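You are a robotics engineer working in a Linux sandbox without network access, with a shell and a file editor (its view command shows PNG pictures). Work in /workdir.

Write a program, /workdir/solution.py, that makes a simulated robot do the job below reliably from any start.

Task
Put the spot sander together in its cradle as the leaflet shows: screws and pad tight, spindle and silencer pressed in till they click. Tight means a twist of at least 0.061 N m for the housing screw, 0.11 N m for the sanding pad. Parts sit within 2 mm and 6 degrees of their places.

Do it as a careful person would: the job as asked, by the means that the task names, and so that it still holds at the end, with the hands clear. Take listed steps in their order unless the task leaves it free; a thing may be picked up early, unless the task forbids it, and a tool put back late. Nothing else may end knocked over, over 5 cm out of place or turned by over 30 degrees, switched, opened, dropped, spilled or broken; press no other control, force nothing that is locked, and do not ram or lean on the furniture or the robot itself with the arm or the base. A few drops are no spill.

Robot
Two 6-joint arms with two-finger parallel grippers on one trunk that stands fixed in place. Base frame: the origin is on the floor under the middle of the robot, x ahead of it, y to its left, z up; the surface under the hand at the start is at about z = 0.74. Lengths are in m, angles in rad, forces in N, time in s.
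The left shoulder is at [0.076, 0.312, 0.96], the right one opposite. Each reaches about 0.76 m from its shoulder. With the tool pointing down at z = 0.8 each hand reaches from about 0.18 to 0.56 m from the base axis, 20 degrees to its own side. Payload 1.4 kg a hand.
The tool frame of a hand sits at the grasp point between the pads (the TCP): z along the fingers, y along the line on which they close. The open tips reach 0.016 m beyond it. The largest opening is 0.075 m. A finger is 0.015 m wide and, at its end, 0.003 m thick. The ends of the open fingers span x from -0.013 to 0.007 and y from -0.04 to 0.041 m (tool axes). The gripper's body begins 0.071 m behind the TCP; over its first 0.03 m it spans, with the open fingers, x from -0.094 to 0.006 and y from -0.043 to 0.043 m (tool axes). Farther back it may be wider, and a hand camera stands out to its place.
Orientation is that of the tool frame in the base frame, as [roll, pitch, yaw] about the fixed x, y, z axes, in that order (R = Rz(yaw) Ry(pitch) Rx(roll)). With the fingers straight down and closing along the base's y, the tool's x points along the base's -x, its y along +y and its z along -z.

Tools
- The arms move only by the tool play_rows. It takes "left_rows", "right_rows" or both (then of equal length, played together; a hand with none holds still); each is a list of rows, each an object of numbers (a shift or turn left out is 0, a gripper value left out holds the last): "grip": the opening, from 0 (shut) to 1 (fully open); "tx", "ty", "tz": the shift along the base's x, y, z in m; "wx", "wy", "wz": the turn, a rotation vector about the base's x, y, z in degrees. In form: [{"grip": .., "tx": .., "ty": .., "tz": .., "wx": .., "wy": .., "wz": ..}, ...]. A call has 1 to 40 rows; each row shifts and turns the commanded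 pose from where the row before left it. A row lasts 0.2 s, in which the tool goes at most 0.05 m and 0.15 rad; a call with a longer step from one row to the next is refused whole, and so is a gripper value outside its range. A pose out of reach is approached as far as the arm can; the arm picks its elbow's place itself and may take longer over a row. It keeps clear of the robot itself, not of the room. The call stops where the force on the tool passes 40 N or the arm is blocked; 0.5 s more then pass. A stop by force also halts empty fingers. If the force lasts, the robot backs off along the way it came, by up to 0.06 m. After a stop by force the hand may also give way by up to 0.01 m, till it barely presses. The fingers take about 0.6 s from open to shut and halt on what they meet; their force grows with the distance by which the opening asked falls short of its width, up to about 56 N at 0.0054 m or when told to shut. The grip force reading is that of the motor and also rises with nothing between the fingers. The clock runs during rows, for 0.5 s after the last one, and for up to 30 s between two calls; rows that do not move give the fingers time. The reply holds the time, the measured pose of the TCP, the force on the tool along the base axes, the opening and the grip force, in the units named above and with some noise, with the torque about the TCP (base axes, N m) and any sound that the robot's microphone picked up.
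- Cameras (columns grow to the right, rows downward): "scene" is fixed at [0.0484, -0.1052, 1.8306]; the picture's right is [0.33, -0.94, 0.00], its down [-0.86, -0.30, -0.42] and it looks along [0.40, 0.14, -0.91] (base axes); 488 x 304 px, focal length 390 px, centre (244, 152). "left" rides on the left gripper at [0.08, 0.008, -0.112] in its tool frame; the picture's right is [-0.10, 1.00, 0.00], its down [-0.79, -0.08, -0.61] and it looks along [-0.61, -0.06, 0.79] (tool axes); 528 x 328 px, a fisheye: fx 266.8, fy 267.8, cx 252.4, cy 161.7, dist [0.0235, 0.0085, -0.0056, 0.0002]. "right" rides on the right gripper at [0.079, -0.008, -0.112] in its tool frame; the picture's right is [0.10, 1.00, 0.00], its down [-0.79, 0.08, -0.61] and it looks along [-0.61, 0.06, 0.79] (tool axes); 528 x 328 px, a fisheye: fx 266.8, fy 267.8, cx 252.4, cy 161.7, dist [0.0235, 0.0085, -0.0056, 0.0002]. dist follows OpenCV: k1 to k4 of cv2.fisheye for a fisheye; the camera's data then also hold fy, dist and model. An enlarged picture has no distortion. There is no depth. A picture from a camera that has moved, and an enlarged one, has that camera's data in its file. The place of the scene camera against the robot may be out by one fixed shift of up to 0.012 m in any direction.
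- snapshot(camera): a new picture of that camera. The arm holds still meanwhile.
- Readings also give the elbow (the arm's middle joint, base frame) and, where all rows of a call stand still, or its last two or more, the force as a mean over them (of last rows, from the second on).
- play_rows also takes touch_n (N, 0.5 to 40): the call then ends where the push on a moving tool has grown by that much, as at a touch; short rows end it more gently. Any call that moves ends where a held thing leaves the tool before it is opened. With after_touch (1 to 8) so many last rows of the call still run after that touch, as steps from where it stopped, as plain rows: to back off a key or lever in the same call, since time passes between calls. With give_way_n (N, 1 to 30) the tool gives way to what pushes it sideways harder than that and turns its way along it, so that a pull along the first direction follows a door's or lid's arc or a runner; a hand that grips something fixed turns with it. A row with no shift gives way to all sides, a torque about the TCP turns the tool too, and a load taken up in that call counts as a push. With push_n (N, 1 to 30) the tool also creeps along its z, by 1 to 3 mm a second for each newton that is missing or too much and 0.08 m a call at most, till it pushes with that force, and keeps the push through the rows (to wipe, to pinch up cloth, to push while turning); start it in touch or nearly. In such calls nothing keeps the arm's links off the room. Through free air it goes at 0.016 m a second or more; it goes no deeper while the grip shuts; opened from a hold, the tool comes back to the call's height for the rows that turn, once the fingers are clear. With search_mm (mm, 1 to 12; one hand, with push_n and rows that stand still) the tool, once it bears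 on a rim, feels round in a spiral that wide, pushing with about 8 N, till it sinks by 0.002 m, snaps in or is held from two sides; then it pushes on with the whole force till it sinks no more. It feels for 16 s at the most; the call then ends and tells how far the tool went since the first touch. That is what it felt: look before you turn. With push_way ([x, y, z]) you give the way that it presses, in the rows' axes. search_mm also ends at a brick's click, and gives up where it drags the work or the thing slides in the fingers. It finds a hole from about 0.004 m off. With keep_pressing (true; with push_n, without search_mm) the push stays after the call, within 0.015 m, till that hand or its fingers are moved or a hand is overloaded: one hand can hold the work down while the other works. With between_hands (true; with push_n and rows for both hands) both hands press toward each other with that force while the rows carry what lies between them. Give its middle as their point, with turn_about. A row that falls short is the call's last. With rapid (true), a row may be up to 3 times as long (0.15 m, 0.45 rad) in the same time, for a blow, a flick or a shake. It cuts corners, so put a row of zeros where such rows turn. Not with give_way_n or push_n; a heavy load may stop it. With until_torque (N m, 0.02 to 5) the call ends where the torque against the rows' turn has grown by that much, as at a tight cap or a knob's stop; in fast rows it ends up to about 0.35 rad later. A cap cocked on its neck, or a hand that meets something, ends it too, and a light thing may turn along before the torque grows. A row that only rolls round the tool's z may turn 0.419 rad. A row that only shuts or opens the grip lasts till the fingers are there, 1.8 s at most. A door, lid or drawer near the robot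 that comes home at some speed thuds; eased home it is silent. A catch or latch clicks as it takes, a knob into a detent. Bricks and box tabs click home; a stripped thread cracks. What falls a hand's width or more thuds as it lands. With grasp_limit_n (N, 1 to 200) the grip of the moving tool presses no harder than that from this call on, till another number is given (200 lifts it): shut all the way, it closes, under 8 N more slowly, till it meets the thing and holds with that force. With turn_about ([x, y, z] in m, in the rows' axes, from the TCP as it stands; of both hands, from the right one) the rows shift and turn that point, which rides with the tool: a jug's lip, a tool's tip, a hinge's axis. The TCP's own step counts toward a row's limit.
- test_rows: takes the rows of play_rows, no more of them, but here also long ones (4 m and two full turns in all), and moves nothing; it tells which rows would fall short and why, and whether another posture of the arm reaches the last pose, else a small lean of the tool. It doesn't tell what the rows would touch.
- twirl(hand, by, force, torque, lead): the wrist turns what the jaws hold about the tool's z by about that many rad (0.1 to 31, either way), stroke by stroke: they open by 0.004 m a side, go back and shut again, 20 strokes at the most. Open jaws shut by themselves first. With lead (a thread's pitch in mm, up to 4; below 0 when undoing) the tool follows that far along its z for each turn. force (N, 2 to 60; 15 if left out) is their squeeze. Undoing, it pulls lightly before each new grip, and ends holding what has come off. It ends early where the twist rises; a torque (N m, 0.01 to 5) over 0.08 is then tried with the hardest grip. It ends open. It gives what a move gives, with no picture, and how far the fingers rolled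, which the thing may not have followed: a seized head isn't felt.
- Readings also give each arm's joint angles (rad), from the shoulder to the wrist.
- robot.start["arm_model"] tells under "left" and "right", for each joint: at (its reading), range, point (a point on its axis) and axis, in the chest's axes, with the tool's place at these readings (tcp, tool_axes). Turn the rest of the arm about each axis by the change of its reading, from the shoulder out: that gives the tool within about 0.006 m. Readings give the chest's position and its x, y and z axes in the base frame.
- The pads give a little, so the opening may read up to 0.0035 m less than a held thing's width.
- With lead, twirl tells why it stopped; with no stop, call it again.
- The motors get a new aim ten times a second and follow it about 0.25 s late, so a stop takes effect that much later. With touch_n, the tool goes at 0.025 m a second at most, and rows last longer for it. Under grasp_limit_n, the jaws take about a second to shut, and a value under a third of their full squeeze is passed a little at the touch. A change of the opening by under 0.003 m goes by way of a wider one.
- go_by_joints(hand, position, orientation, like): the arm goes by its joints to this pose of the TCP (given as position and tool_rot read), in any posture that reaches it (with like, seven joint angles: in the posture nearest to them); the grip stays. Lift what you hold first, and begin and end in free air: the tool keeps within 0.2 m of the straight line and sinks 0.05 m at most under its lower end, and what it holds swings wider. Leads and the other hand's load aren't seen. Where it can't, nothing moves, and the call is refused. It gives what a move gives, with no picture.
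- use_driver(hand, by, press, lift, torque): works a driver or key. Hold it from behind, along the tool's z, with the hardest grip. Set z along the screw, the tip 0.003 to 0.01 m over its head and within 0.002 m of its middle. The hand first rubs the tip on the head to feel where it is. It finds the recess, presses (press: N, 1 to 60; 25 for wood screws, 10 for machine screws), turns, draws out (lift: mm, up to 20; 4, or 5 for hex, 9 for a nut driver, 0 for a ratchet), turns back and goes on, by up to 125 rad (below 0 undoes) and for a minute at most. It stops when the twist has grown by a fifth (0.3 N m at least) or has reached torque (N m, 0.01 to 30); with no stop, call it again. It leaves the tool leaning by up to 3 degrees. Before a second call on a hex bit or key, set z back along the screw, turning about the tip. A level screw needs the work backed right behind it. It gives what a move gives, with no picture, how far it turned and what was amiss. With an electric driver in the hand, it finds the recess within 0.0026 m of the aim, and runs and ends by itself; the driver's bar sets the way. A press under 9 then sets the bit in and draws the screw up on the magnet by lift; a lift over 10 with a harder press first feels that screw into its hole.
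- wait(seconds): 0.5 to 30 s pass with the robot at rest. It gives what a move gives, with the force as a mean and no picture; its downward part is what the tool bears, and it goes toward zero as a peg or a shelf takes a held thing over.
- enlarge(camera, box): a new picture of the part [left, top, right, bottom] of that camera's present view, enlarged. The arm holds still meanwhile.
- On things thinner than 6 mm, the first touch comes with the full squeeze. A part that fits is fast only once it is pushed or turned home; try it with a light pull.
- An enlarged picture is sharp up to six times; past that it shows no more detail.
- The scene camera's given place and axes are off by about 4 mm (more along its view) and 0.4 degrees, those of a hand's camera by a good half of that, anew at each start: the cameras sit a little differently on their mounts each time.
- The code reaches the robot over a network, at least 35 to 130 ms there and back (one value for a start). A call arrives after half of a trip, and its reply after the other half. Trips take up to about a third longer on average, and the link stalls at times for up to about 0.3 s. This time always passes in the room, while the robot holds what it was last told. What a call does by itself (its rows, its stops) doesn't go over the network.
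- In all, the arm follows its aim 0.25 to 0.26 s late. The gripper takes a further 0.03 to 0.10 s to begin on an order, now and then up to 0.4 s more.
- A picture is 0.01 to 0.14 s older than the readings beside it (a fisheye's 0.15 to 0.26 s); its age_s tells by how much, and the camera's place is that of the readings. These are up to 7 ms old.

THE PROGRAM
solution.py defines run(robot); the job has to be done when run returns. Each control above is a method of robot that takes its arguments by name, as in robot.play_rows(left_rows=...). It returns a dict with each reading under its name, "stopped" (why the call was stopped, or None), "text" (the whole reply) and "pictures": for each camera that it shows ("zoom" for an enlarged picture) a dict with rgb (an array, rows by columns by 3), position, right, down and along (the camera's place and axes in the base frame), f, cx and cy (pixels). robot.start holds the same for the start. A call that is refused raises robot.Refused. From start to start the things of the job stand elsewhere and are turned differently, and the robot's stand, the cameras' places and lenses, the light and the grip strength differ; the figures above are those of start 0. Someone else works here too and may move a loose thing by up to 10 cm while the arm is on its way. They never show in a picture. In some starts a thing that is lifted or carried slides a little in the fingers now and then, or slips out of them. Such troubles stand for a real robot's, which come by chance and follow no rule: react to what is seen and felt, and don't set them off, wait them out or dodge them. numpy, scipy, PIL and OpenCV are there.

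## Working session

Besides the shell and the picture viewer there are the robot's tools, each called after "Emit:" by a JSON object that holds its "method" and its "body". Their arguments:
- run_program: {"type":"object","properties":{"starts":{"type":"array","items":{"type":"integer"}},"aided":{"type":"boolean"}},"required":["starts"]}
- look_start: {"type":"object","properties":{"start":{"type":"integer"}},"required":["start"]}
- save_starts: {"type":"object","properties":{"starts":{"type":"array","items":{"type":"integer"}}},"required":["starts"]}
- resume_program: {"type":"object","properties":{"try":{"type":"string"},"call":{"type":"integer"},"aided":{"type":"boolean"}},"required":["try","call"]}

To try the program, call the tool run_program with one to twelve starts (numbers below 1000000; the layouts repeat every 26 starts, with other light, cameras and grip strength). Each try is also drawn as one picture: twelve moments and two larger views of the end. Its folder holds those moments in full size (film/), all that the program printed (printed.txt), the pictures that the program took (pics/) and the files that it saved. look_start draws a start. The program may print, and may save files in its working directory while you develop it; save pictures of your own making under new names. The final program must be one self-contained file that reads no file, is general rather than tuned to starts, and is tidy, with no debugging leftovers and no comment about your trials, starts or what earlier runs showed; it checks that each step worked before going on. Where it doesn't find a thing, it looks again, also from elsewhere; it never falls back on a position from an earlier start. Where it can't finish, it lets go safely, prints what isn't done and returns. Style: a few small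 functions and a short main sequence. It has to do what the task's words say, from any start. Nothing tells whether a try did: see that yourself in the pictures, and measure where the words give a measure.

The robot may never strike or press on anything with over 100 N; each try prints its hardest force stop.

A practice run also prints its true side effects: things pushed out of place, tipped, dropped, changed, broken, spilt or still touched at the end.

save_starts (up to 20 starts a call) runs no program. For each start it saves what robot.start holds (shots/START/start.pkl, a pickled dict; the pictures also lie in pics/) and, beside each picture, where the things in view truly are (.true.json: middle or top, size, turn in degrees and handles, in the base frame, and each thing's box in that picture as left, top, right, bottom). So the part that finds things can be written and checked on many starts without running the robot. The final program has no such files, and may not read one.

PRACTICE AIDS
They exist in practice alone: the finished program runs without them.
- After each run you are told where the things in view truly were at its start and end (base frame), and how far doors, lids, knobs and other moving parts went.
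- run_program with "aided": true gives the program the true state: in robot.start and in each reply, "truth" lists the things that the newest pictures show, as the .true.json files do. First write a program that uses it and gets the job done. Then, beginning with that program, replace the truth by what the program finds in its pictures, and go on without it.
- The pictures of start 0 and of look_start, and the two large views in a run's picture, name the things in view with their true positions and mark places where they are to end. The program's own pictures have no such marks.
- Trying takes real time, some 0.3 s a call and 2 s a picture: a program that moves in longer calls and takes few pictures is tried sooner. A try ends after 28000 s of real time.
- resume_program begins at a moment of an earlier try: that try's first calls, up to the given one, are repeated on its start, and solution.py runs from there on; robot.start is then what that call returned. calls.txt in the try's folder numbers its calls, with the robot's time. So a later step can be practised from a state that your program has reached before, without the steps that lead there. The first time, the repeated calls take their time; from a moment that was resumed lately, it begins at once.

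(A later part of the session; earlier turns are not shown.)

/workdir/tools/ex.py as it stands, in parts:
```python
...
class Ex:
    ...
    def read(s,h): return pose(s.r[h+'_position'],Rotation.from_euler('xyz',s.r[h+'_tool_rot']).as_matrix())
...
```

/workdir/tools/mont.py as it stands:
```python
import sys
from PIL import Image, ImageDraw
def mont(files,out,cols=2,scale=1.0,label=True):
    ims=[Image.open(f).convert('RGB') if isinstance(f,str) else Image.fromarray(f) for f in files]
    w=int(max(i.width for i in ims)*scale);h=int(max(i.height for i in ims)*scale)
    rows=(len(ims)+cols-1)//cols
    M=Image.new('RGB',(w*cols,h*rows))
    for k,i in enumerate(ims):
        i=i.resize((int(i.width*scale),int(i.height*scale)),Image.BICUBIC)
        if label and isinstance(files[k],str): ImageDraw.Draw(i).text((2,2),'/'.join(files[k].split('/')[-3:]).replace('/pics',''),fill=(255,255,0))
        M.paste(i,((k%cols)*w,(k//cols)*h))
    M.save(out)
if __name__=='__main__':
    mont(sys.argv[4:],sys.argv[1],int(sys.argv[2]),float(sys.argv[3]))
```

```bash
cd /workdir && cat src/b_shape.py src/c_models.py src/d_vision.py
```

```text
# ---------------------------------------------------------------- shapes (built in mm, kept in m)

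def polar(r, degrees):
    return r * np.cos(degrees * DEG), r * np.sin(degrees * DEG)


class Shape:
    """Solids and hollows for telling what hides what, and sample points along the edges."""

    def __init__(self, step=1.5):
        self.step, self.solids, self.hollows, self.walls = step, [], [], []
        self.points, self.tangents, self.dark = np.zeros((0, 3)), np.zeros((0, 3)), np.zeros((0, 3))

    def _edge(self, points, tangents, dark=0.0):
        self.points = np.vstack([self.points, points * MM])
        self.tangents = np.vstack([self.tangents, np.broadcast_to(tangents, points.shape)])
        self.dark = np.vstack([self.dark, np.broadcast_to(dark, points.shape)])
        return self

    def line(self, a, b, dark=0.0):
        a, b = np.array(a, float), np.array(b, float)
        length = np.linalg.norm(b - a)
        end = min(0.9, length / 4)
        along = np.linspace(end, length - end, max(2, int(length / self.step)))
        return self._edge(a + np.outer(along / length, b - a), (b - a) / length, dark)

    def ring(self, r, z, at=(0, 0), dark=0, gaps=None):
        """A circle; dark is 1 where its inside is the darker side, -1 where its outside is."""
        a = np.linspace(0, 2 * np.pi, max(14, int(2 * np.pi * r / self.step)), endpoint=False)
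        if gaps is not None:
            a = a[np.abs(wrap(a, gaps[0])) * r > gaps[1]]
        out = np.c_[np.cos(a), np.sin(a), 0 * a]
        return self._edge(out * r + [*at, z], np.cross(UP, out), -dark * out)

    def disc(self, r, z0, z1, at=(0, 0), rims=(0, 1), wall=True):
        self.solids.append(np.array([*at, r, z0, z1]) * MM)
        for k in rims:
            self.ring(r, (z0, z1)[k], at)
        if wall:
            self.walls += [np.array([*at, r, z]) * MM for z in np.linspace(z0 + 1, z1 - 1, max(2, int((z1 - z0) / self.step)))]
        return self

    def bore(self, r, z0, z1, at=(0, 0), rims=(1,), dark=0):
        self.hollows.append(np.array([*at, r, z0, z1]) * MM)
        for k in rims:
            self.ring(r, (z0, z1)[k], at, dark * k)
        return self

    def box(self, size, z0, z1, at=(0, 0), turn=0, edges='tsb', hollow=False):
        R = rot((0, 0, turn * DEG))
        c = np.array([[-1, -1, 0], [1, -1, 0], [1, 1, 0], [-1, 1, 0]]) * [size[0] / 2, size[1] / 2, 0] @ R.T + [*at, 0]
        normals = np.vstack([R.T, -R.T])
        half = np.array([size[0], size[1], z1 - z0]) / 2
        (self.hollows if hollow else self.solids).append(
            np.c_[normals, (normals @ [*at, (z0 + z1) / 2] + np.r_[half, half]) * MM])
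        for a, b in zip(c, np.roll(c, 1, 0)):
            for kind, p, q in (('t', a + z1 * UP, b + z1 * UP), ('s', a + z0 * UP, a + z1 * UP), ('b', a + z0 * UP, b + z0 * UP)):
                if kind in edges:
                    self.line(p, q)
        return self

    def hull(self, corners):
        planes = np.unique(ConvexHull(np.array(corners, float) * MM).equations.round(7), axis=0)
        self.solids.append(planes * [1, 1, 1, -1])
        return self

    def outline(self, eye):
        """Edge points, their tangents and dark sides, with the round walls' outlines as seen from the eye."""
        P, D = [self.points], [self.tangents]
        if self.walls:
            w = np.array(self.walls)
            to_eye = eye[:2] - w[:, :2]
            facing = np.arctan2(to_eye[:, 1], to_eye[:, 0])
            spread = np.arccos(np.minimum(w[:, 2] / np.linalg.norm(to_eye, axis=1), 1))
            for a in (facing + spread, facing - spread):
                P.append(np.c_[w[:, 0] + w[:, 2] * np.cos(a), w[:, 1] + w[:, 2] * np.sin(a), w[:, 3]])
                D.append(np.tile(UP, (len(w), 1)))
        P = np.vstack(P)
        return P, np.vstack(D), np.vstack([self.dark, np.zeros((len(P) - len(self.dark), 3))])

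    def hides(self, points, eye, grow):
        """Which of the points the shape, grown by that much, hides from the eye."""
        rays = eye - points
        hidden = np.zeros(len(points), bool)
        hollows = [passage(h, points, rays, max(-grow, 0) + 1e-5) for h in self.hollows]
        for solid in self.solids:
            a, b = passage(solid, points, rays, grow)
            a = np.maximum(a, 0)
            if (a < b).any():
                for _ in range(2):
                    for enter, leave in hollows:
                        a = np.where((enter <= a) & (a < leave), leave, a)
                hidden |= a < np.minimum(b, 1)
        return hidden


def passage(solid, points, rays, grow):
    """Where rays enter and leave an upright cylinder (x, y, r, z0, z1) or a body bounded by planes."""
    a, b = np.full(len(points), -np.inf), np.full(len(points), np.inf)
    if solid.ndim == 1:
        p, d = points[:, :2] - solid[:2], rays[:, :2]
        dd, pd = (d * d).sum(1) + 1e-18, (p * d).sum(1)
        root = np.sqrt(np.maximum(pd ** 2 - dd * ((p * p).sum(1) - (solid[2] + grow) ** 2), 0))
        a, b = (-pd - root) / dd, (-pd + root) / dd
        solid = np.array([[0, 0, 1, solid[4]], [0, 0, -1, -solid[3]]])
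    speed = rays @ solid[:, :3].T + 1e-15
    t = (solid[:, 3] + grow - points @ solid[:, :3].T) / speed
    return (np.maximum(a, np.where(speed < 0, t, -np.inf).max(1)),
            np.minimum(b, np.where(speed > 0, t, np.inf).min(1)))


def cradle_shape():
    s = Shape(2.5).box((119.5, 169.6), 0, 11.1, (0, -15), edges='t')
    for side in (-1, 1):
        s.ring(3.9, 12.4, (48 * side, 58.2)).ring(3.9, 12.4, (48 * side, -88.4))
        s.box((13.7, 23.8), 12.5, 33.7, (21.63 * side, -68.05))
    for a in (90, 200, 340):
        s.box((15.74, 27.8), 12.5, 33.7, polar(46.65, a), a)
    return s


def head_shape():
    s = Shape(2.0).disc(38, 12, 38, rims=(1,), wall=False).bore(14.2, 35, 38, rims=(0, 1)).bore(6.45, 20, 35)
    for a in (90, 210, 330):
        s.bore(2.5, 20, 38, polar(32.8, a), dark=1)
    for a in (30, 150):
        s.disc(1.8, 38, 70, polar(23.5, a), rims=())
    s.box((28, 46.8), 12, 36.6, (0, -60.5), edges='t').bore(5.26, 20, 36.6, (0, -66.05), dark=1)
    return s.box((7.5, 7.2), 38, 45, (0, -34.5), edges='')


CRADLE, HEAD = cradle_shape(), head_shape()


# ---------------------------------------------------------------- fitting shapes to pictures

def camera_pose(picture):
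    axes = np.array([picture['right'], picture['down'], picture['along']]).T
    return pose(picture['position'], Rotation.from_matrix(axes).as_matrix())


class View:
    """An undistorted picture, its camera's pose, and what blocks its sight as (shape, pose, margin)."""

    def __init__(self, picture, T=None):
        self.rgb, self.f = picture['rgb'], picture['f']
        self.centre = np.array([picture['cx'], picture['cy']]) - 0.5
        self.T = camera_pose(picture) if T is None else T
        self.size = np.array(self.rgb.shape[1::-1])
        self.tone = cv2.GaussianBlur(np.log(self.rgb.astype(np.float32) + 25), (0, 0), 0.7)
        self.blockers = []

    def pixels(self, points):
        p = carry(inv(self.T), points)
        return p[..., :2] / np.maximum(p[..., 2:], 1e-3) * self.f + self.centre

    def rays(self, pixels):
        p = (np.asarray(pixels, float) - self.centre) / self.f
        return np.concatenate([p, np.ones_like(p[..., :1])], -1) @ self.T[:3, :3].T

    def inside(self, pixels, margin):
        return ((pixels > margin) & (pixels < self.size - 1 - margin)).all(-1)

    def blocked(self, points, blockers):
        hidden = np.zeros(len(points), bool)
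        for shape, T, grow in blockers:
            back = inv(T)
            hidden |= shape.hides(carry(back, points), carry(back, self.T[:3, 3]), grow)
        return hidden

    def edges(self, group, T, margin=3):
        """The edge samples of a group of (shape, pose) at T that this view should show, in T's frame."""
        placed = [(shape, T @ at, -0.12 * MM) for shape, at in group]
        found = []
        for shape, at in group:
            P, D, dark = shape.outline(carry(inv(T @ at), self.T[:3, 3]))
            found.append(np.stack([carry(at, P), D @ at[:3, :3].T, dark @ at[:3, :3].T], 1))
        found = np.vstack(found)
        found = found[self.inside(self.pixels(carry(T, found[:, 0])), margin)]
        return found[~self.blocked(carry(T, found[:, 0]), placed + self.blockers)]

    def project(self, samples, T):
        """Pixels of edge samples, their normals (toward the dark side, if known) and whether that is known."""
        X = carry(T, samples[:, 0])
        uv = self.pixels(X)
        along = unit(self.pixels(X + 1e-4 * samples[:, 1] @ T[:3, :3].T) - uv)
        normal = np.c_[-along[:, 1], along[:, 0]]
        side = np.sign(((self.pixels(X + 1e-4 * samples[:, 2] @ T[:3, :3].T) - uv) * normal).sum(1).round(9))
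        return uv, normal * np.where(side == 0, 1, side)[:, None], side != 0

    def sample(self, image, pixels):
        pixels = pixels.astype(np.float32)
        return cv2.remap(image, pixels[..., 0], pixels[..., 1], cv2.INTER_LINEAR, borderMode=cv2.BORDER_REPLICATE)

    def nearest_edges(self, uv, normal, signed, reach):
        """For each sample, the offset along its normal of the likeliest edge, and that edge's clarity (0 to 1)."""
        steps = np.arange(-np.ceil(reach) - 2, np.ceil(reach) + 3)
        line = uv[:, None] + steps[:, None] * normal[:, None]
        along = np.c_[normal[:, 1], -normal[:, 0]][:, None]
        tone = sum(self.sample(self.tone, line + k * along) for k in (-1.5, 0, 1.5)) / 3
        slope = tone[:, 2:] - tone[:, :-2]
        strength = np.linalg.norm(slope, axis=2)
        strength *= ~(signed[:, None] & (slope.sum(2) > 0))
        left, mid, right = strength[:, :-2], strength[:, 1:-1], strength[:, 2:]
        offset = steps[2:-2] + 0.5 * (left - right) / np.minimum(left - 2 * mid + right, -1e-6)
        clarity = np.where((mid >= left) & (mid > right) & (mid > FAINT_EDGE), mid / (mid + CLEAR_EDGE), 0)
        best = (clarity * np.exp(-0.7 * np.minimum(offset / reach, 9) ** 2)).argmax(1)[:, None]
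        clarity = np.take_along_axis(clarity, best, 1)[:, 0]
        return np.where(clarity > 0, np.take_along_axis(offset, best, 1)[:, 0], 99), clarity

    def edge_maps(self):
        """How clearly an edge runs through each pixel, for eight directions, at half size."""
        if not hasattr(self, 'maps'):
            half = cv2.resize(self.tone, None, fx=0.5, fy=0.5, interpolation=cv2.INTER_AREA)
            gx, gy = cv2.Sobel(half, -1, 1, 0) / 4, cv2.Sobel(half, -1, 0, 1) / 4
            whole = np.sqrt((gx ** 2 + gy ** 2).sum(2)) + 1e-6
            self.maps = []
            for a in np.arange(8) * np.pi / 8:
                part = np.linalg.norm(gx * np.cos(a) + gy * np.sin(a), axis=2).astype(np.float32)
                self.maps.append(cv2.GaussianBlur((part / whole) ** 6 * whole ** 2 / (whole ** 2 + 0.02), (0, 0), 0.8))
        return self.maps


FAINT_EDGE, CLEAR_EDGE = 0.035, 0.12


def best_shift(view, group, T, reach):
    """The shift in the picture, up to reach pixels, that lays most of the group's edges on edges; and its score."""
    samples = view.edges(group, T, -reach / 2)
    if len(samples) < 10:
        return np.zeros(2), 0.0
    uv, normal, _ = view.project(samples[::1 + len(samples) // 500], T)
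    r = int(reach / 2) + 1
    pad = 2 * r + 1
    maps = [np.pad(m, pad, constant_values=0.15) for m in view.edge_maps()]
    bins = np.round(np.arctan2(normal[:, 1], normal[:, 0]) * 8 / np.pi).astype(int) % 8
    score = np.zeros((2 * r + 1, 2 * r + 1), np.float32)
    for (x, y), k in zip(np.round(uv / 2 - 0.25).astype(int) + pad, bins):
        score += maps[k][y - r:y + r + 1, x - r:x + r + 1]
    y, x = np.unravel_index(score.argmax(), score.shape)
    return 2.0 * np.array([x - r, y - r]), score.max() / len(uv)


def swung(view, T, shift):
    """T turned about the camera so that it moves by that shift in the picture."""
    eye = view.T[:3, 3]
    at = np.clip(view.pixels(T[:3, 3]), 0, view.size)
    a, b = unit(view.rays([at, at + shift]))
    R = rot(np.cross(a, b))
    return pose(eye + R @ (T[:3, 3] - eye), R @ T[:3, :3])


def doubt(shift, turn):
    """The covariance of a pose that is known to so many mm and degrees."""
    return np.diag(np.r_[np.broadcast_to(shift, 3) * MM, np.broadcast_to(turn, 3) * DEG] ** 2)


Fit = namedtuple('Fit', 'T cov match count')


def fit(views, group, T, cov, reaches=(8, 5, 3, 2), prior=None):
    """Refines the pose of a group of shapes on the edges in the views. match is the share of edges found."""
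    prior, stiffness = T if prior is None else prior, np.linalg.inv(cov)
    H, hits = stiffness, np.zeros(0)
    for k, reach in enumerate(reaches):
        if k in (0, len(reaches) - 2):
            seen = [(view, view.edges(group, T)) for view in views]
            seen = [(view, samples) for view, samples in seen if len(samples) > 3]
        if not seen:
            break
        rows, offsets, clarity = [], [], []
        for view, samples in seen:
            uv, normal, signed = view.project(samples, T)
            offset, clear = view.nearest_edges(uv, normal, signed, reach)
            X = carry(T, samples[:, 0])
            p = carry(inv(view.T), X)
            pull = np.c_[normal, -(normal * p[:, :2]).sum(1) / p[:, 2]] * view.f / p[:, 2:] @ view.T[:3, :3].T
            rows.append(np.c_[pull, np.cross(X - T[:3, 3], pull)])
            offsets.append(offset)
            clarity.append(clear)
        J, offset, clarity = np.vstack(rows), np.concatenate(offsets), np.concatenate(clarity)
        d, home = np.zeros(6), gap(T, prior)
        for width in (1.0, 0.6, 0.4, 0.35):
            w = clarity / (1 + ((offset - J @ d) / (width * reach)) ** 2) ** 2 / EDGE_NOISE ** 2
            H = J.T @ (J * w[:, None]) + stiffness
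            d = np.linalg.solve(H, J.T @ (w * offset) + stiffness @ home)
        hits = np.exp(-0.5 * (offset - J @ d) ** 2) * np.minimum(clarity * 2, 1)
        T = nudged(T, d)
    return Fit(T, np.linalg.inv(H), hits.mean() if len(hits) else 0.0, len(hits))


EDGE_NOISE = 1.5
```

```bash
cd /workdir && cat tools/lib.py tools/ex.py tools/pf.py tools/pf2.py
```

```text
import sys,pickle,glob,time,json
sys.path[:0]=['/workdir/tools']
from mont import mont
for f in sorted(glob.glob('/workdir/src/[a-y]_*.py')): exec(compile(open(f).read(),f,'exec'))
np.set_printoptions(precision=2,suppress=True,linewidth=200)
def draw(view,items,scale=1):
    im=cv2.resize(view.rgb,None,fx=scale,fy=scale,interpolation=cv2.INTER_CUBIC)
    for group,T in items:
        s=view.edges(group,T)
        if len(s)<1: continue
        uv,n,sg=view.project(s,T);o,c=view.nearest_edges(uv,n,sg,2)
        for p,oo in zip((uv+.5)*scale-.5,o):
            cv2.circle(im,(int(p[0]*16),int(p[1]*16)),14,(0,255,0) if abs(oo)<1 else (255,0,255),-1,cv2.LINE_AA,4)
    return im
def readpose(r,h): return pose(r[h+'_position'],Rotation.from_euler('xyz',r[h+'_tool_rot']).as_matrix())
I4=np.eye(4)
def fmt(d): return '['+' '.join('%.2f'%x for x in np.r_[d[:3]/MM,d[3:]/DEG])+']'
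def bundle(make,par,items,iters=6,reach=(6,4,3,3,2,2),free=None):
    """items: list of [view,T]; make(par)->group; refine par and T's"""
    names=[k for k in par if free is None or k in free]
    for it in range(iters):
        g=make(par);gs=[make({**par,k:par[k]+1e-3}) for k in names]
        H=np.eye(len(names))*.05;b=np.zeros(len(names))
        for item in items:
            v,T=item
            T=item[1]=fit([v],g,T,doubt(20,10),(reach[it],2,2)).T
            def allpts(g):
                out=[]
                for sh,at in g:
                    P,D,dk=sh.outline(carry(inv(T@at),v.T[:3,3]));out.append(np.stack([carry(at,P),D@at[:3,:3].T,dk@at[:3,:3].T],1))
                return np.vstack(out)
            S=allpts(g);X=carry(T,S[:,0])
            ok=v.inside(v.pixels(X),4)&~v.blocked(X,[(s,T@a,-.12*MM) for s,a in g]+v.blockers)
            uv,n,sg=v.project(S[ok],T);o,c=v.nearest_edges(uv,n,sg,reach[it])
            cols=[]
            for g2 in gs:
                S2=allpts(g2)
                cols.append(((v.pixels(carry(T,S2[ok,0]))-uv)*n).sum(1)/1e-3 if len(S2)==len(S) else np.zeros(ok.sum()))
            Jp=np.array(cols).T
            Jt=np.array([((v.pixels(carry(nudged(T,e*1e-6),S[ok,0]))-uv)*n).sum(1)/1e-6 for e in np.eye(6)]).T
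            w=c/(1+(o/(.6*reach[it]))**2)**2
            A=Jt.T@(Jt*w[:,None])+np.eye(6);B=Jt.T@(Jp*w[:,None]);Ai=np.linalg.inv(A)
            H+=Jp.T@(Jp*w[:,None])-B.T@Ai@B;b+=Jp.T@(w*o)-B.T@Ai@Jt.T@(w*o)
        d=np.linalg.solve(H,b)
        par={**par,**{k:par[k]+x for k,x in zip(names,d)}}
    sd=np.sqrt(np.diag(np.linalg.inv(H)))
    print(' '.join(f'{k}={par[k]:.2f}({s:.2f})' for k,s in zip(names,sd)))
    return par
# exploration helpers
import pickle,time
def fish_px(pic,d):
    th=np.arctan2(np.hypot(d[0],d[1]),d[2]);k=pic['dist']
    r=th*(1+k[0]*th**2+k[1]*th**4+k[2]*th**6+k[3]*th**8)/max(np.hypot(d[0],d[1]),1e-9)
    return np.array([pic['cx']+pic['f']*r*d[0],pic['cy']+pic['fy']*r*d[1]])
def campose(p): return pose(p['position'],np.array([p['right'],p['down'],p['along']]).T)
class Ex:
    def __init__(s,robot):
        s.robot=robot;s.r=robot.start;s.log=[];s.aim={};s.mount={}
        for h in('left','right'):
            s.aim[h]=s.read(h);s.mount[h]=inv(s.read(h))@campose(robot.start['pictures'][h])
    def read(s,h): return pose(s.r[h+'_position'],Rotation.from_euler('xyz',s.r[h+'_tool_rot']).as_matrix())
    def play(s,paths,grip=None,**kw):
        rows={}
        for h,path in paths.items():
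            rows[h]=[]
            for T in path:
                d=gap(s.aim[h],T);s.aim[h]=T
                rows[h].append(dict(zip(('tx','ty','tz','wx','wy','wz'),map(float,np.r_[d[:3],d[3:]/DEG]))))
                if grip is not None: rows[h][-1]['grip']=grip
        n=max(map(len,rows.values()))
        s.r=s.robot.play_rows(**{h+'_rows':r+[{}]*(n-len(r)) for h,r in rows.items()},**kw)
        s.log.append(dict(r={k:v for k,v in s.r.items() if k!='text'},aim=dict(s.aim)))
        for k in s.r:
            if 'reach' in k or 'short' in k: print(k,s.r[k])
        if s.r['stopped']: print(s.r['stopped'])
    def jpath(s,h,T,step=.04):
        q0,q1=joints(h,s.aim[h]),joints(h,T)
        if slack(h,T)<0: print('unreach',h,T[:3,3],slack(h,T))
        n=1
        while True:
            P=[s.aim[h]]+[forward(h,q0+(q1-q0)*(i+1)/n) for i in range(n)]
            g=np.array([gap(a,b) for a,b in zip(P,P[1:])])
            if np.linalg.norm(g[:,:3],axis=1).max()<step and np.linalg.norm(g[:,3:],axis=1).max()<.14: return P[1:]
            n+=1
    def go(s,grip=None,**to): s.play({h:s.jpath(h,T) for h,T in to.items()},grip)
    def look(s,h,p,rad,tag='',tooled=False):
        C=s.mount[h] if tooled else s.read(h)@s.mount[h]
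        d=carry(inv(C),p);c=fish_px(s.robot.start['pictures'][h],d);w=267*rad/np.linalg.norm(d)
        c=np.clip(c,[w,w],[528-w,328-w])
        r=s.robot.enlarge(camera=h,box=[float(x) for x in(c[0]-w,c[1]-w,c[0]+w,c[1]+w)])
        s.log.append(dict(pic=r['pictures']['zoom'],hand=h,tag=tag,r={k:v for k,v in s.r.items() if k!='text'},aim=dict(s.aim)))
    def save(s): pickle.dump(s.log,open('log.pkl','wb'))
exec(open('tools/lib.py').read())
def holes(s,p,h):
    for a in(30,150): s.bore(p['hr'],0,h,polar(p['hc'],a),dark=1)
    return s
def bearing(p): return Shape(1).disc(p['R'],0,p['H']).bore(p['r'],0,p['H'],rims=(0,1)).ring(p['o'],p['H'],dark=1).ring(p['i'],p['H'],dark=-1)
def bronze(p): return holes(Shape().disc(p['R'],0,p['H']).bore(p['r'],0,p['H']),p,p['H'])
def grey(p): return holes(Shape().disc(p['R'],0,p['H']).bore(p['r'],p['z'],p['H'],rims=(0,1)).bore(p['c'],0,p['z']),p,p['H'])
def cyl(p): return holes(Shape().disc(p['R'],0,p['H']).bore(p['r'],0,p['H'],(p['ex'],p['ey']),rims=(0,1)),p,p['H'])
def rotor(p):
    s=Shape(1).disc(p['R'],p['z'],p['H'],rims=()).bore(p['r'],0,p['H'],dark=1)
    for z in(p['z'],p['H']): s.ring(p['R'],z,gaps=(72*DEG,2.4))
    for k in range(5):
        R=rot((0,0,72*k*DEG));w=p['w'];o=np.sqrt(p['R']**2-w*w)
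        s.box((17-p['i'],2*w),0,p['H'],polar((17+p['i'])/2,72*k),72*k,edges='',hollow=True)
        for sd in(-1,1):
            s.line(R@[p['i'],sd*w,p['H']],R@[o,sd*w,p['H']],R@[0,-sd,0]).line(R@[o,sd*w,p['z']],R@[o,sd*w,p['H']],R@[0,-sd,0])
        s.line(R@[p['i'],-w,p['H']],R@[p['i'],w,p['H']],R@[1,0,0])
    return s
def housing(p):
    s=Shape(2).disc(p['R'],0,p['H']).disc(p['b'],p['H'],p['T']).bore(p['r'],0,p['T'],dark=1)
    for a in(90,210,330): s.bore(p['hr'],0,p['H'],polar(p['hc'],a),dark=1)
    for sd in(-1,1): s.line((sd*p['w'],-19,p['H']+.1),(sd*p['w'],-37.5,p['H']+.1),(sd,0,0))
    return s
def spindle(p): return Shape().disc(p['r'],6,p['z'],rims=(1,)).disc(p['R'],p['z'],p['H']).bore(p['hr'],66,p['H'],(p['ex'],p['ey']),dark=1)
M={'ball bearing':(bearing,dict(R=14.,H=8.01,r=6.3,o=11.7,i=8.3),-90),
'bronze end plate':(bronze,dict(R=28.,H=8.01,r=9.2,hr=2.3,hc=23.5),90),
'grey end plate':(grey,dict(R=28.,H=8.01,r=14.3,z=5.01,c=6.5,hr=2.3,hc=23.5),90),
'motor cylinder':(cyl,dict(R=28.,H=20.01,r=18.7,ex=0,ey=-2.,hr=2.3,hc=23.5),90),
'slotted rotor':(rotor,dict(R=16.,H=22.01,z=2.3,r=6.3,w=1.8,i=8.2),0),
'motor housing':(housing,dict(R=38.,H=46.01,T=56.01,b=17.5,r=6.5,hr=2.6,hc=32.8,w=1.5),90)}
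ims=[]
for n,(mk,par,dy) in M.items():
    items=[]
    for st in(0,10):
        tr=[x for f in glob.glob(f'shots/{st}/pics/*.true.json') for x in json.load(open(f))['things'] if x['name']==n]
        for x in pickle.load(open(f'runs/005_start{st}/log.pkl','rb')):
            if x.get('tag')!=n: continue
            t=min(tr,key=lambda t:np.linalg.norm(t['centre']-x['p']))
            T=flat(*t['centre'][:2],.74,(t['yaw']+dy)*DEG);v=View(x['pic']);g=[(mk(par),I4)]
            best=None
            for dz in(-.012,0,.012):
                T1=shifted(T,dz*v.T[:3,2]);sh,sc=best_shift(v,g,T1,140);f=fit([v],g,swung(v,T1,sh),doubt(10,5),(14,10,8,5,3,2))
                if best is None or f.match>best.match: best=f
            items.append([v,best.T,best.match])
    print(n,np.array([i[2] for i in items]))
    items=[i[:2] for i in items if i[2]>.4]
    p=bundle(lambda p:[(mk(p),I4)],par,items,6,(8,6,4,3,2,2),free=[k for k in par if k not in('R',)])
    ims.append(draw(items[1][0],[([(mk(p),I4)],items[1][1])]))
mont(ims,'v/a.png',3,1.1)
exec(open('tools/lib.py').read())
def vr(p):
    s=Shape(2).box((p['w'],p['l']),0,p['h'],(60+p['x'],240+p['y']),edges='tsb')
    v=Shape(.8).box((p['vw'],p['vt']),0,p['vh'],edges='ts')
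    return [(s,I4)]+[(v,flat(.06,.308-.034*k,.007)) for k in range(5)]
def sr(p):
    s=Shape(3).box((p['w'],p['y0']-p['y1']),0,p['h'],(-25+p['x'],(p['y0']+p['y1'])/2)).bore(p['hr'],0,p['h'],(-25,p['hy']),dark=1)
    sc=Shape(.8).disc(p['r'],30,50,rims=()).disc(p['R'],p['z'],p['Z'])
    si=Shape(1).disc(p['c'],10,p['cz'],rims=(1,)).disc(p['b'],p['cz'],p['bz'],rims=(1,))
    pr=Shape(3).box((p['pw'],p['p0']-p['p1']),0,p['ph'],(80+p['px'],(p['p0']+p['p1'])/2))
    pad=Shape(2).disc(p['pr'],p['pz'],p['pZ'])
    return [(s,I4),(pr,I4),(si,flat(-.025,-.302,.036)),(pad,flat(.08,-.245,.036))]+[(sc,flat(-.025,-.2-.032*k,.009)) for k in range(3)]
def spindle(p): return [(Shape().disc(p['r'],7,p['z'],rims=()).disc(p['R'],p['z'],p['H']).bore(p['hr'],66,p['H'],(p['ex'],p['ey']),dark=1),I4)]
ims=[]
for tags,mk,par,fix in((('vrack','vane'),vr,dict(w=24.01,l=170.01,h=12.01,x=0,y=0,vw=7.6,vt=3.01,vh=19.01),('vh',)),
   (('srack','screw','sil','pad'),sr,dict(w=40.01,y0=-180.,y1=-405.01,h=46.01,x=0,hr=6.5,hy=-363,r=2.5,R=4.2,z=50.01,Z=55.01,c=8.,cz=14.01,b=7.,bz=29.01,pw=36.01,p0=-205.,p1=-365.01,ph=46.01,px=0,pr=31.,pz=16.01,pZ=27.01),('Z',))):
    items=[]
    for st in(0,10):
        for x in pickle.load(open(f'runs/005_start{st}/log.pkl','rb')):
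            if x.get('tag') not in tags: continue
            v=View(x['pic']);g=mk(par);c=x['p']-[.51,.01,.74];g=[(s,flat(*-c)@a) for s,a in g];T=flat(*x['p']);best=None
            for dz in(-.012,0,.012):
                T1=shifted(T,dz*v.T[:3,2]);sh,sc=best_shift(v,g,T1,120);f=fit([v],g,swung(v,T1,sh),doubt(10,3),(14,10,8,5,3,2))
                if best is None or f.match>best.match: best=f
            items.append([v,best.T@flat(*-c),best.match])
    print(np.array([i[2] for i in items]))
    items=[i[:2] for i in items if i[2]>.25]
    p=bundle(mk,par,items,10,(14,12,10,8,6,4,3,3,2,2),free=[k for k in par if k not in fix])
    print([round(float(fit([v],mk(p),T,doubt(10,5)).match),2) for v,T in items])
    ims+=[draw(items[i][0],[(mk(p),items[i][1])]) for i in((1,4) if mk==vr else (0,1,4,7,9,11))]
L=pickle.load(open(f'runs/005_start0/log.pkl','rb'))
ims.append([x for x in L if x.get('tag')=='sander spindle'][2]['pic']['rgb'])
mont(ims,'v/a.png',3,1.1)
```

View /workdir/start0/pics/000_scene.png

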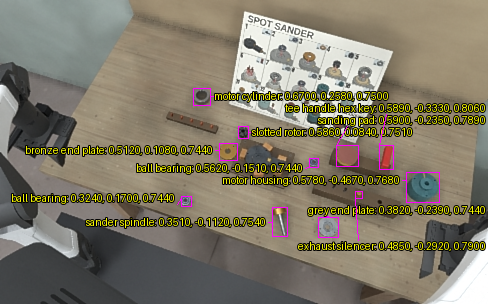

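```bash
cd /workdir && ls v pics start0/pics runs/005_start0 runs/005_start0/pics | head -120; cat tools/e3.py; cat tools/mont.py; python3 -c "
import json;d=json.load(open('shots/0/pics/'+[f for f in __import__('os').listdir('shots/0/pics') if 'scene.true' in f][0]))
for t in d['things']: print(t)
print([k for k in d])"
```

```text
pics:

runs/005_start0:
calls.txt
film
film.png
log.pkl
pics
printed.txt
solution.py

runs/005_start0/pics:
000_left.json
000_left.png
000_right.json
000_right.png
000_scene.json
000_scene.png
003_zoom.json
003_zoom.png
007_zoom.json
007_zoom.png
009_zoom.json
009_zoom.png
011_zoom.json
011_zoom.png
014_zoom.json
014_zoom.png
017_zoom.json
017_zoom.png
022_zoom.json
022_zoom.png
026_zoom.json
026_zoom.png
028_zoom.json
028_zoom.png
030_zoom.json
030_zoom.png
033_zoom.json
033_zoom.png
036_zoom.json
036_zoom.png
041_zoom.json
041_zoom.png
045_zoom.json
045_zoom.png
047_zoom.json
047_zoom.png
049_zoom.json
049_zoom.png
052_zoom.json
052_zoom.png
055_zoom.json
055_zoom.png
060_zoom.json
060_zoom.png
064_zoom.json
064_zoom.png
066_zoom.json
066_zoom.png
068_zoom.json
068_zoom.png
071_zoom.json
071_zoom.png
074_zoom.json
074_zoom.png
079_zoom.json
079_zoom.png
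083_zoom.json
083_zoom.png
085_zoom.json
085_zoom.png
087_zoom.json
087_zoom.png
090_zoom.json
090_zoom.png
093_zoom.json
093_zoom.png
098_zoom.json
098_zoom.png
102_zoom.json
102_zoom.png
104_zoom.json
104_zoom.png
106_zoom.json
106_zoom.png
109_zoom.json
109_zoom.png
112_zoom.json
112_zoom.png
117_zoom.json
117_zoom.png
119_zoom.json
119_zoom.png
122_zoom.json
122_zoom.png
126_zoom.json
126_zoom.png
129_zoom.json
129_zoom.png
131_zoom.json
131_zoom.png
137_zoom.json
137_zoom.png
139_zoom.json
139_zoom.png
142_zoom.json
142_zoom.png
144_zoom.json
144_zoom.png
148_zoom.json
148_zoom.png
150_zoom.json
150_zoom.png

start0/pics:
000_left.json
000_left.png
000_right.json
000_right.png
def run(robot):
    e=Ex(robot);tr={}
    for x in robot.start['truth']: tr.setdefault(x['name'],[]).append(np.array(x['centre']))
    o=max(tr['housing screw'],key=lambda c:c[1]);C=np.array([o[0]+.025,o[1]+.2,.74])
    def at(h,p,psi,lean0,d):
        hd=bearing_from(h,p)+psi*DEG
        for lean in range(lean0,50,5):
            T=tool((0,0,0),hd,lean*DEG);cam=T@e.mount[h]
            T[:3,3]=p-d*(cam[:3,:3]@[0,-np.sin(10*DEG),np.cos(10*DEG)])-cam[:3,3]
            T[2,3]=max(T[2,3],p[2]+.055,.825 if h=='left' else .85)
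            if slack(h,T)>.08: return T
        return T
    jobs={'left':[],'right':[]}
    for n,ps in tr.items():
        if n in('housing screw','exhaust silencer','tee handle hex key','rotor vane','sander head','sanding pad'): continue
        for p in ps: jobs['left' if p[1]>-.05 else 'right'].append((n,p,.045 if n in('motor housing','sander spindle') else .036))
    jobs['left']+=[('vrack',C+[.06,.24,.015],.085),('vane',C+[.06,.206,.015],.03)]
    jobs['right']+=[('srack',C+[-.025,-.28,.04],.11),('screw',C+[-.025,-.232,.055],.045),('sil',C+[-.025,-.302,.05],.03),('pad',C+[.08,-.245,.05],.09)]
    for k in range(max(map(len,jobs.values()))):
        for psi,lean in((-45,0),(0,25),(45,0)):
            hs=[h for h in jobs if k<len(jobs[h])]
            for h in hs:
                n,p,rad=jobs[h][k];T=at(h,p,psi,lean,.19)
                if n=='pad': T[2,3]=max(T[2,3],.91)
                if psi==-45:
                    U=shifted(T,[0,0,.06]);U=U if slack(h,U)>0 else T
                    e.go(**{h:U})
                e.go(**{h:T});e.look(h,p,rad+.008,n);e.log[-1]['p']=p
                if psi==45: e.go(**{h:tool((.33,.3 if h=='left' else -.3,.93),0,10*DEG)})
    e.go(left=tool((.36,.3,.93),0,20*DEG),right=tool((.36,-.3,.93),0,20*DEG))
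    for hd in (0,40,80):
        e.go(right=tool((.40,-.02,.86),hd*DEG,25*DEG),left=tool((.36,.10,.87),-80*DEG,35*DEG))
        for g in(1,.1):
            e.play({'right':[e.aim['right']]},grip=g)
            e.look('left',e.read('right')[:3,3]+[0,0,.02],.09,'hand')
    e.save()
import sys
from PIL import Image, ImageDraw
def mont(files,out,cols=2,scale=1.0,label=True):
    ims=[Image.open(f).convert('RGB') if isinstance(f,str) else Image.fromarray(f) for f in files]
    w=int(max(i.width for i in ims)*scale);h=int(max(i.height for i in ims)*scale)
    rows=(len(ims)+cols-1)//cols
    M=Image.new('RGB',(w*cols,h*rows))
    for k,i in enumerate(ims):
        i=i.resize((int(i.width*scale),int(i.height*scale)),Image.BICUBIC)
        if label and isinstance(files[k],str): ImageDraw.Draw(i).text((2,2),'/'.join(files[k].split('/')[-3:]).replace('/pics',''),fill=(255,255,0))
        M.paste(i,((k%cols)*w,(k//cols)*h))
    M.save(out)
if __name__=='__main__':
    mont(sys.argv[4:],sys.argv[1],int(sys.argv[2]),float(sys.argv[3]))
{'name': 'ball bearing', 'centre': [0.324, 0.17, 0.744], 'size': [0.028, 0.028, 0.008], 'yaw': 142.0, 'tilt': 0, 'foot_top_z': [0.74, 0.748], 'box': [181, 196, 191, 206]}
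{'name': 'ball bearing', 'centre': [0.562, -0.151, 0.744], 'size': [0.028, 0.028, 0.008], 'yaw': -36.0, 'tilt': 0, 'foot_top_z': [0.74, 0.748], 'box': [309, 158, 318, 167]}
{'name': 'bronze end plate', 'centre': [0.512, 0.108, 0.744], 'size': [0.056, 0.056, 0.008], 'yaw': -149.0, 'tilt': 0, 'foot_top_z': [0.74, 0.748], 'box': [219, 143, 237, 160]}
{'name': 'slotted rotor', 'centre': [0.586, 0.084, 0.751], 'size': [0.032, 0.032, 0.022], 'yaw': -70.0, 'tilt': 0, 'foot_top_z': [0.74, 0.762], 'box': [238, 126, 248, 138]}
{'name': 'motor cylinder', 'centre': [0.67, 0.258, 0.75], 'size': [0.056, 0.056, 0.02], 'yaw': -108.0, 'tilt': 0, 'foot_top_z': [0.74, 0.76], 'box': [193, 88, 210, 105]}
{'name': 'grey end plate', 'centre': [0.382, -0.239, 0.744], 'size': [0.056, 0.056, 0.008], 'yaw': 5.0, 'tilt': 0, 'foot_top_z': [0.74, 0.748], 'box': [318, 217, 338, 237]}
{'name': 'motor housing', 'centre': [0.578, -0.467, 0.768], 'size': [0.076, 0.076, 0.056], 'yaw': 14.0, 'tilt': 0, 'foot_top_z': [0.74, 0.796], 'box': [406, 172, 439, 202]}
{'name': 'housing screw', 'centre': [0.485, -0.19, 0.777], 'size': [0.008, 0.008, 0.055], 'yaw': -90.0, 'tilt': 0, 'foot_top_z': [0.749, 0.804]}
{'name': 'housing screw', 'centre': [0.485, -0.222, 0.777], 'size': [0.008, 0.008, 0.055], 'yaw': -90.0, 'tilt': 0, 'foot_top_z': [0.749, 0.804]}
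{'name': 'housing screw', 'centre': [0.485, -0.254, 0.777], 'size': [0.008, 0.008, 0.055], 'yaw': -90.0, 'tilt': 0, 'foot_top_z': [0.749, 0.804]}
{'name': 'sander spindle', 'centre': [0.351, -0.112, 0.754], 'size': [0.04, 0.04, 0.076], 'yaw': 113.0, 'tilt': 76, 'foot_top_z': [0.718, 0.79], 'box': [272, 207, 287, 236]}
{'name': 'exhaust silencer', 'centre': [0.485, -0.292, 0.79], 'size': [0.016, 0.016, 0.029], 'yaw': -90.0, 'tilt': 0, 'foot_top_z': [0.776, 0.805], 'box': [355, 191, 362, 198]}
{'name': 'sanding pad', 'centre': [0.59, -0.235, 0.789], 'size': [0.062, 0.062, 0.027], 'yaw': -90.0, 'tilt': 0, 'foot_top_z': [0.776, 0.803], 'box': [336, 145, 358, 166]}
{'name': 'tee handle hex key', 'centre': [0.589, -0.333, 0.806], 'size': [0.02, 0.064, 0.122], 'yaw': -90.0, 'tilt': 2, 'foot_top_z': [0.744, 0.868], 'box': [379, 145, 393, 169]}
['time_s', 'things']
```

```bash
cd /workdir && ls -la v runs/002_start0/pics runs/003_start0/pics | head -80; cat runs/003_start0/calls.txt | head -40
```

```text
runs/002_start0/pics:
total 2648
drwxr-xr-x 2 agent agent   4096 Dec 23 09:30 .
drwxr-xr-x 4 agent agent   4096 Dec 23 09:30 ..
-rw-r--r-- 1 agent agent    275 Jan  1  1970 000_left.json
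-rw-r--r-- 1 agent agent 212706 Jan  1  1970 000_left.png
-rw-r--r-- 1 agent agent    276 Jan  1  1970 000_right.json
-rw-r--r-- 1 agent agent 244151 Jan  1  1970 000_right.png
-rw-r--r-- 1 agent agent    197 Jan  1  1970 000_scene.json
-rw-r--r-- 1 agent agent 206836 Jan  1  1970 000_scene.png
-rw-r--r-- 1 agent agent    196 Jan  1  1970 001_zoom.json
-rw-r--r-- 1 agent agent 207879 Jan  1  1970 001_zoom.png
-rw-r--r-- 1 agent agent    197 Jan  1  1970 002_zoom.json
-rw-r--r-- 1 agent agent 190159 Jan  1  1970 002_zoom.png
-rw-r--r-- 1 agent agent    199 Jan  1  1970 003_zoom.json
-rw-r--r-- 1 agent agent 184393 Jan  1  1970 003_zoom.png
-rw-r--r-- 1 agent agent    197 Jan  1  1970 004_zoom.json
-rw-r--r-- 1 agent agent 211145 Jan  1  1970 004_zoom.png
-rw-r--r-- 1 agent agent    199 Jan  1  1970 005_zoom.json
-rw-r--r-- 1 agent agent 208473 Jan  1  1970 005_zoom.png
-rw-r--r-- 1 agent agent    198 Jan  1  1970 006_zoom.json
-rw-r--r-- 1 agent agent 172866 Jan  1  1970 006_zoom.png
-rw-r--r-- 1 agent agent    197 Jan  1  1970 007_zoom.json
-rw-r--r-- 1 agent agent 165594 Jan  1  1970 007_zoom.png
-rw-r--r-- 1 agent agent    199 Jan  1  1970 008_zoom.json
-rw-r--r-- 1 agent agent 159141 Jan  1  1970 008_zoom.png
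-rw-r--r-- 1 agent agent    199 Jan  1  1970 009_zoom.json
-rw-r--r-- 1 agent agent 159023 Jan  1  1970 009_zoom.png
-rw-r--r-- 1 agent agent    199 Jan  1  1970 010_zoom.json
-rw-r--r-- 1 agent agent 153571 Jan  1  1970 010_zoom.png
-rw-r--r-- 1 agent agent    199 Jan  1  1970 011_zoom.json
-rw-r--r-- 1 agent agent 146310 Jan  1  1970 011_zoom.png

runs/003_start0/pics:
total 1824
drwxr-xr-x 2 agent agent   4096 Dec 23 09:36 .
drwxr-xr-x 4 agent agent   4096 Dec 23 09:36 ..
-rw-r--r-- 1 agent agent    275 Jan  1  1970 000_left.json
-rw-r--r-- 1 agent agent 212706 Jan  1  1970 000_left.png
-rw-r--r-- 1 agent agent    276 Jan  1  1970 000_right.json
-rw-r--r-- 1 agent agent 244151 Jan  1  1970 000_right.png
-rw-r--r-- 1 agent agent    197 Jan  1  1970 000_scene.json
-rw-r--r-- 1 agent agent 206836 Jan  1  1970 000_scene.png
-rw-r--r-- 1 agent agent    272 Jan  1  1970 088_left.json
-rw-r--r-- 1 agent agent 215857 Jan  1  1970 088_left.png
-rw-r--r-- 1 agent agent    198 Jan  1  1970 089_zoom.json
-rw-r--r-- 1 agent agent 316287 Jan  1  1970 089_zoom.png
-rw-r--r-- 1 agent agent    200 Jan  1  1970 090_zoom.json
-rw-r--r-- 1 agent agent 286078 Jan  1  1970 090_zoom.png
-rw-r--r-- 1 agent agent    199 Jan  1  1970 091_zoom.json
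-rw-r--r-- 1 agent agent 338380 Jan  1  1970 091_zoom.png

v:
total 5904
drwxr-xr-x 2 agent agent    4096 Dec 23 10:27 .
drwxr-xr-x 9 agent agent    4096 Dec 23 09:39 ..
-rw-r--r-- 1 agent agent 3521515 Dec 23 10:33 a.png
-rw-r--r-- 1 agent agent  152066 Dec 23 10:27 an1.pkl
-rw-r--r-- 1 agent agent 2351526 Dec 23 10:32 b.png
-rw-r--r-- 1 agent agent    1182 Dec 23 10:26 par.pkl
1 3.1 s play_rows
2 4.7 s wait
3 5.4 s play_rows
4 6.2 s play_rows
5 7.0 s play_rows
6 7.7 s play_rows
7 8.4 s play_rows
8 9.2 s play_rows
9 9.9 s play_rows
10 10.7 s play_rows
11 11.5 s play_rows
12 12.2 s play_rows
13 13.0 s play_rows
14 13.7 s play_rows
15 14.5 s play_rows
16 15.2 s play_rows
17 16.0 s play_rows
18 16.7 s play_rows
19 17.5 s play_rows
20 18.2 s play_rows
21 19.0 s play_rows
22 19.8 s play_rows
23 20.5 s play_rows
24 21.3 s play_rows
25 22.1 s play_rows
26 22.9 s play_rows
27 23.8 s play_rows
28 24.6 s play_rows
29 25.3 s play_rows
30 26.1 s play_rows
31 26.8 s play_rows
32 27.6 s play_rows
33 28.4 s play_rows
34 29.1 s play_rows
35 29.9 s play_rows
36 30.6 s play_rows
37 31.4 s play_rows
38 32.1 s play_rows
39 32.9 s play_rows
40 33.7 s play_rows
```

```bash
cd /workdir && python3 tools/mont.py v/a.png 2 1.7 runs/002_start0/pics/00{1,2,3,4,5}_zoom.png && python3 - <<'E'
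exec(open('tools/lib.py').read())
L=pickle.load(open('runs/005_start0/log.pkl','rb'))
ims=[x['pic']['rgb'] for x in L if x.get('tag')=='hand']
L=pickle.load(open('runs/004_start0/log.pkl','rb'))
ims+=[x['pic']['rgb'] for x in L if x.get('tag')=='fing']
print(len(ims))
mont(ims,'v/b.png',4,.85)
E
```

```text
14
```

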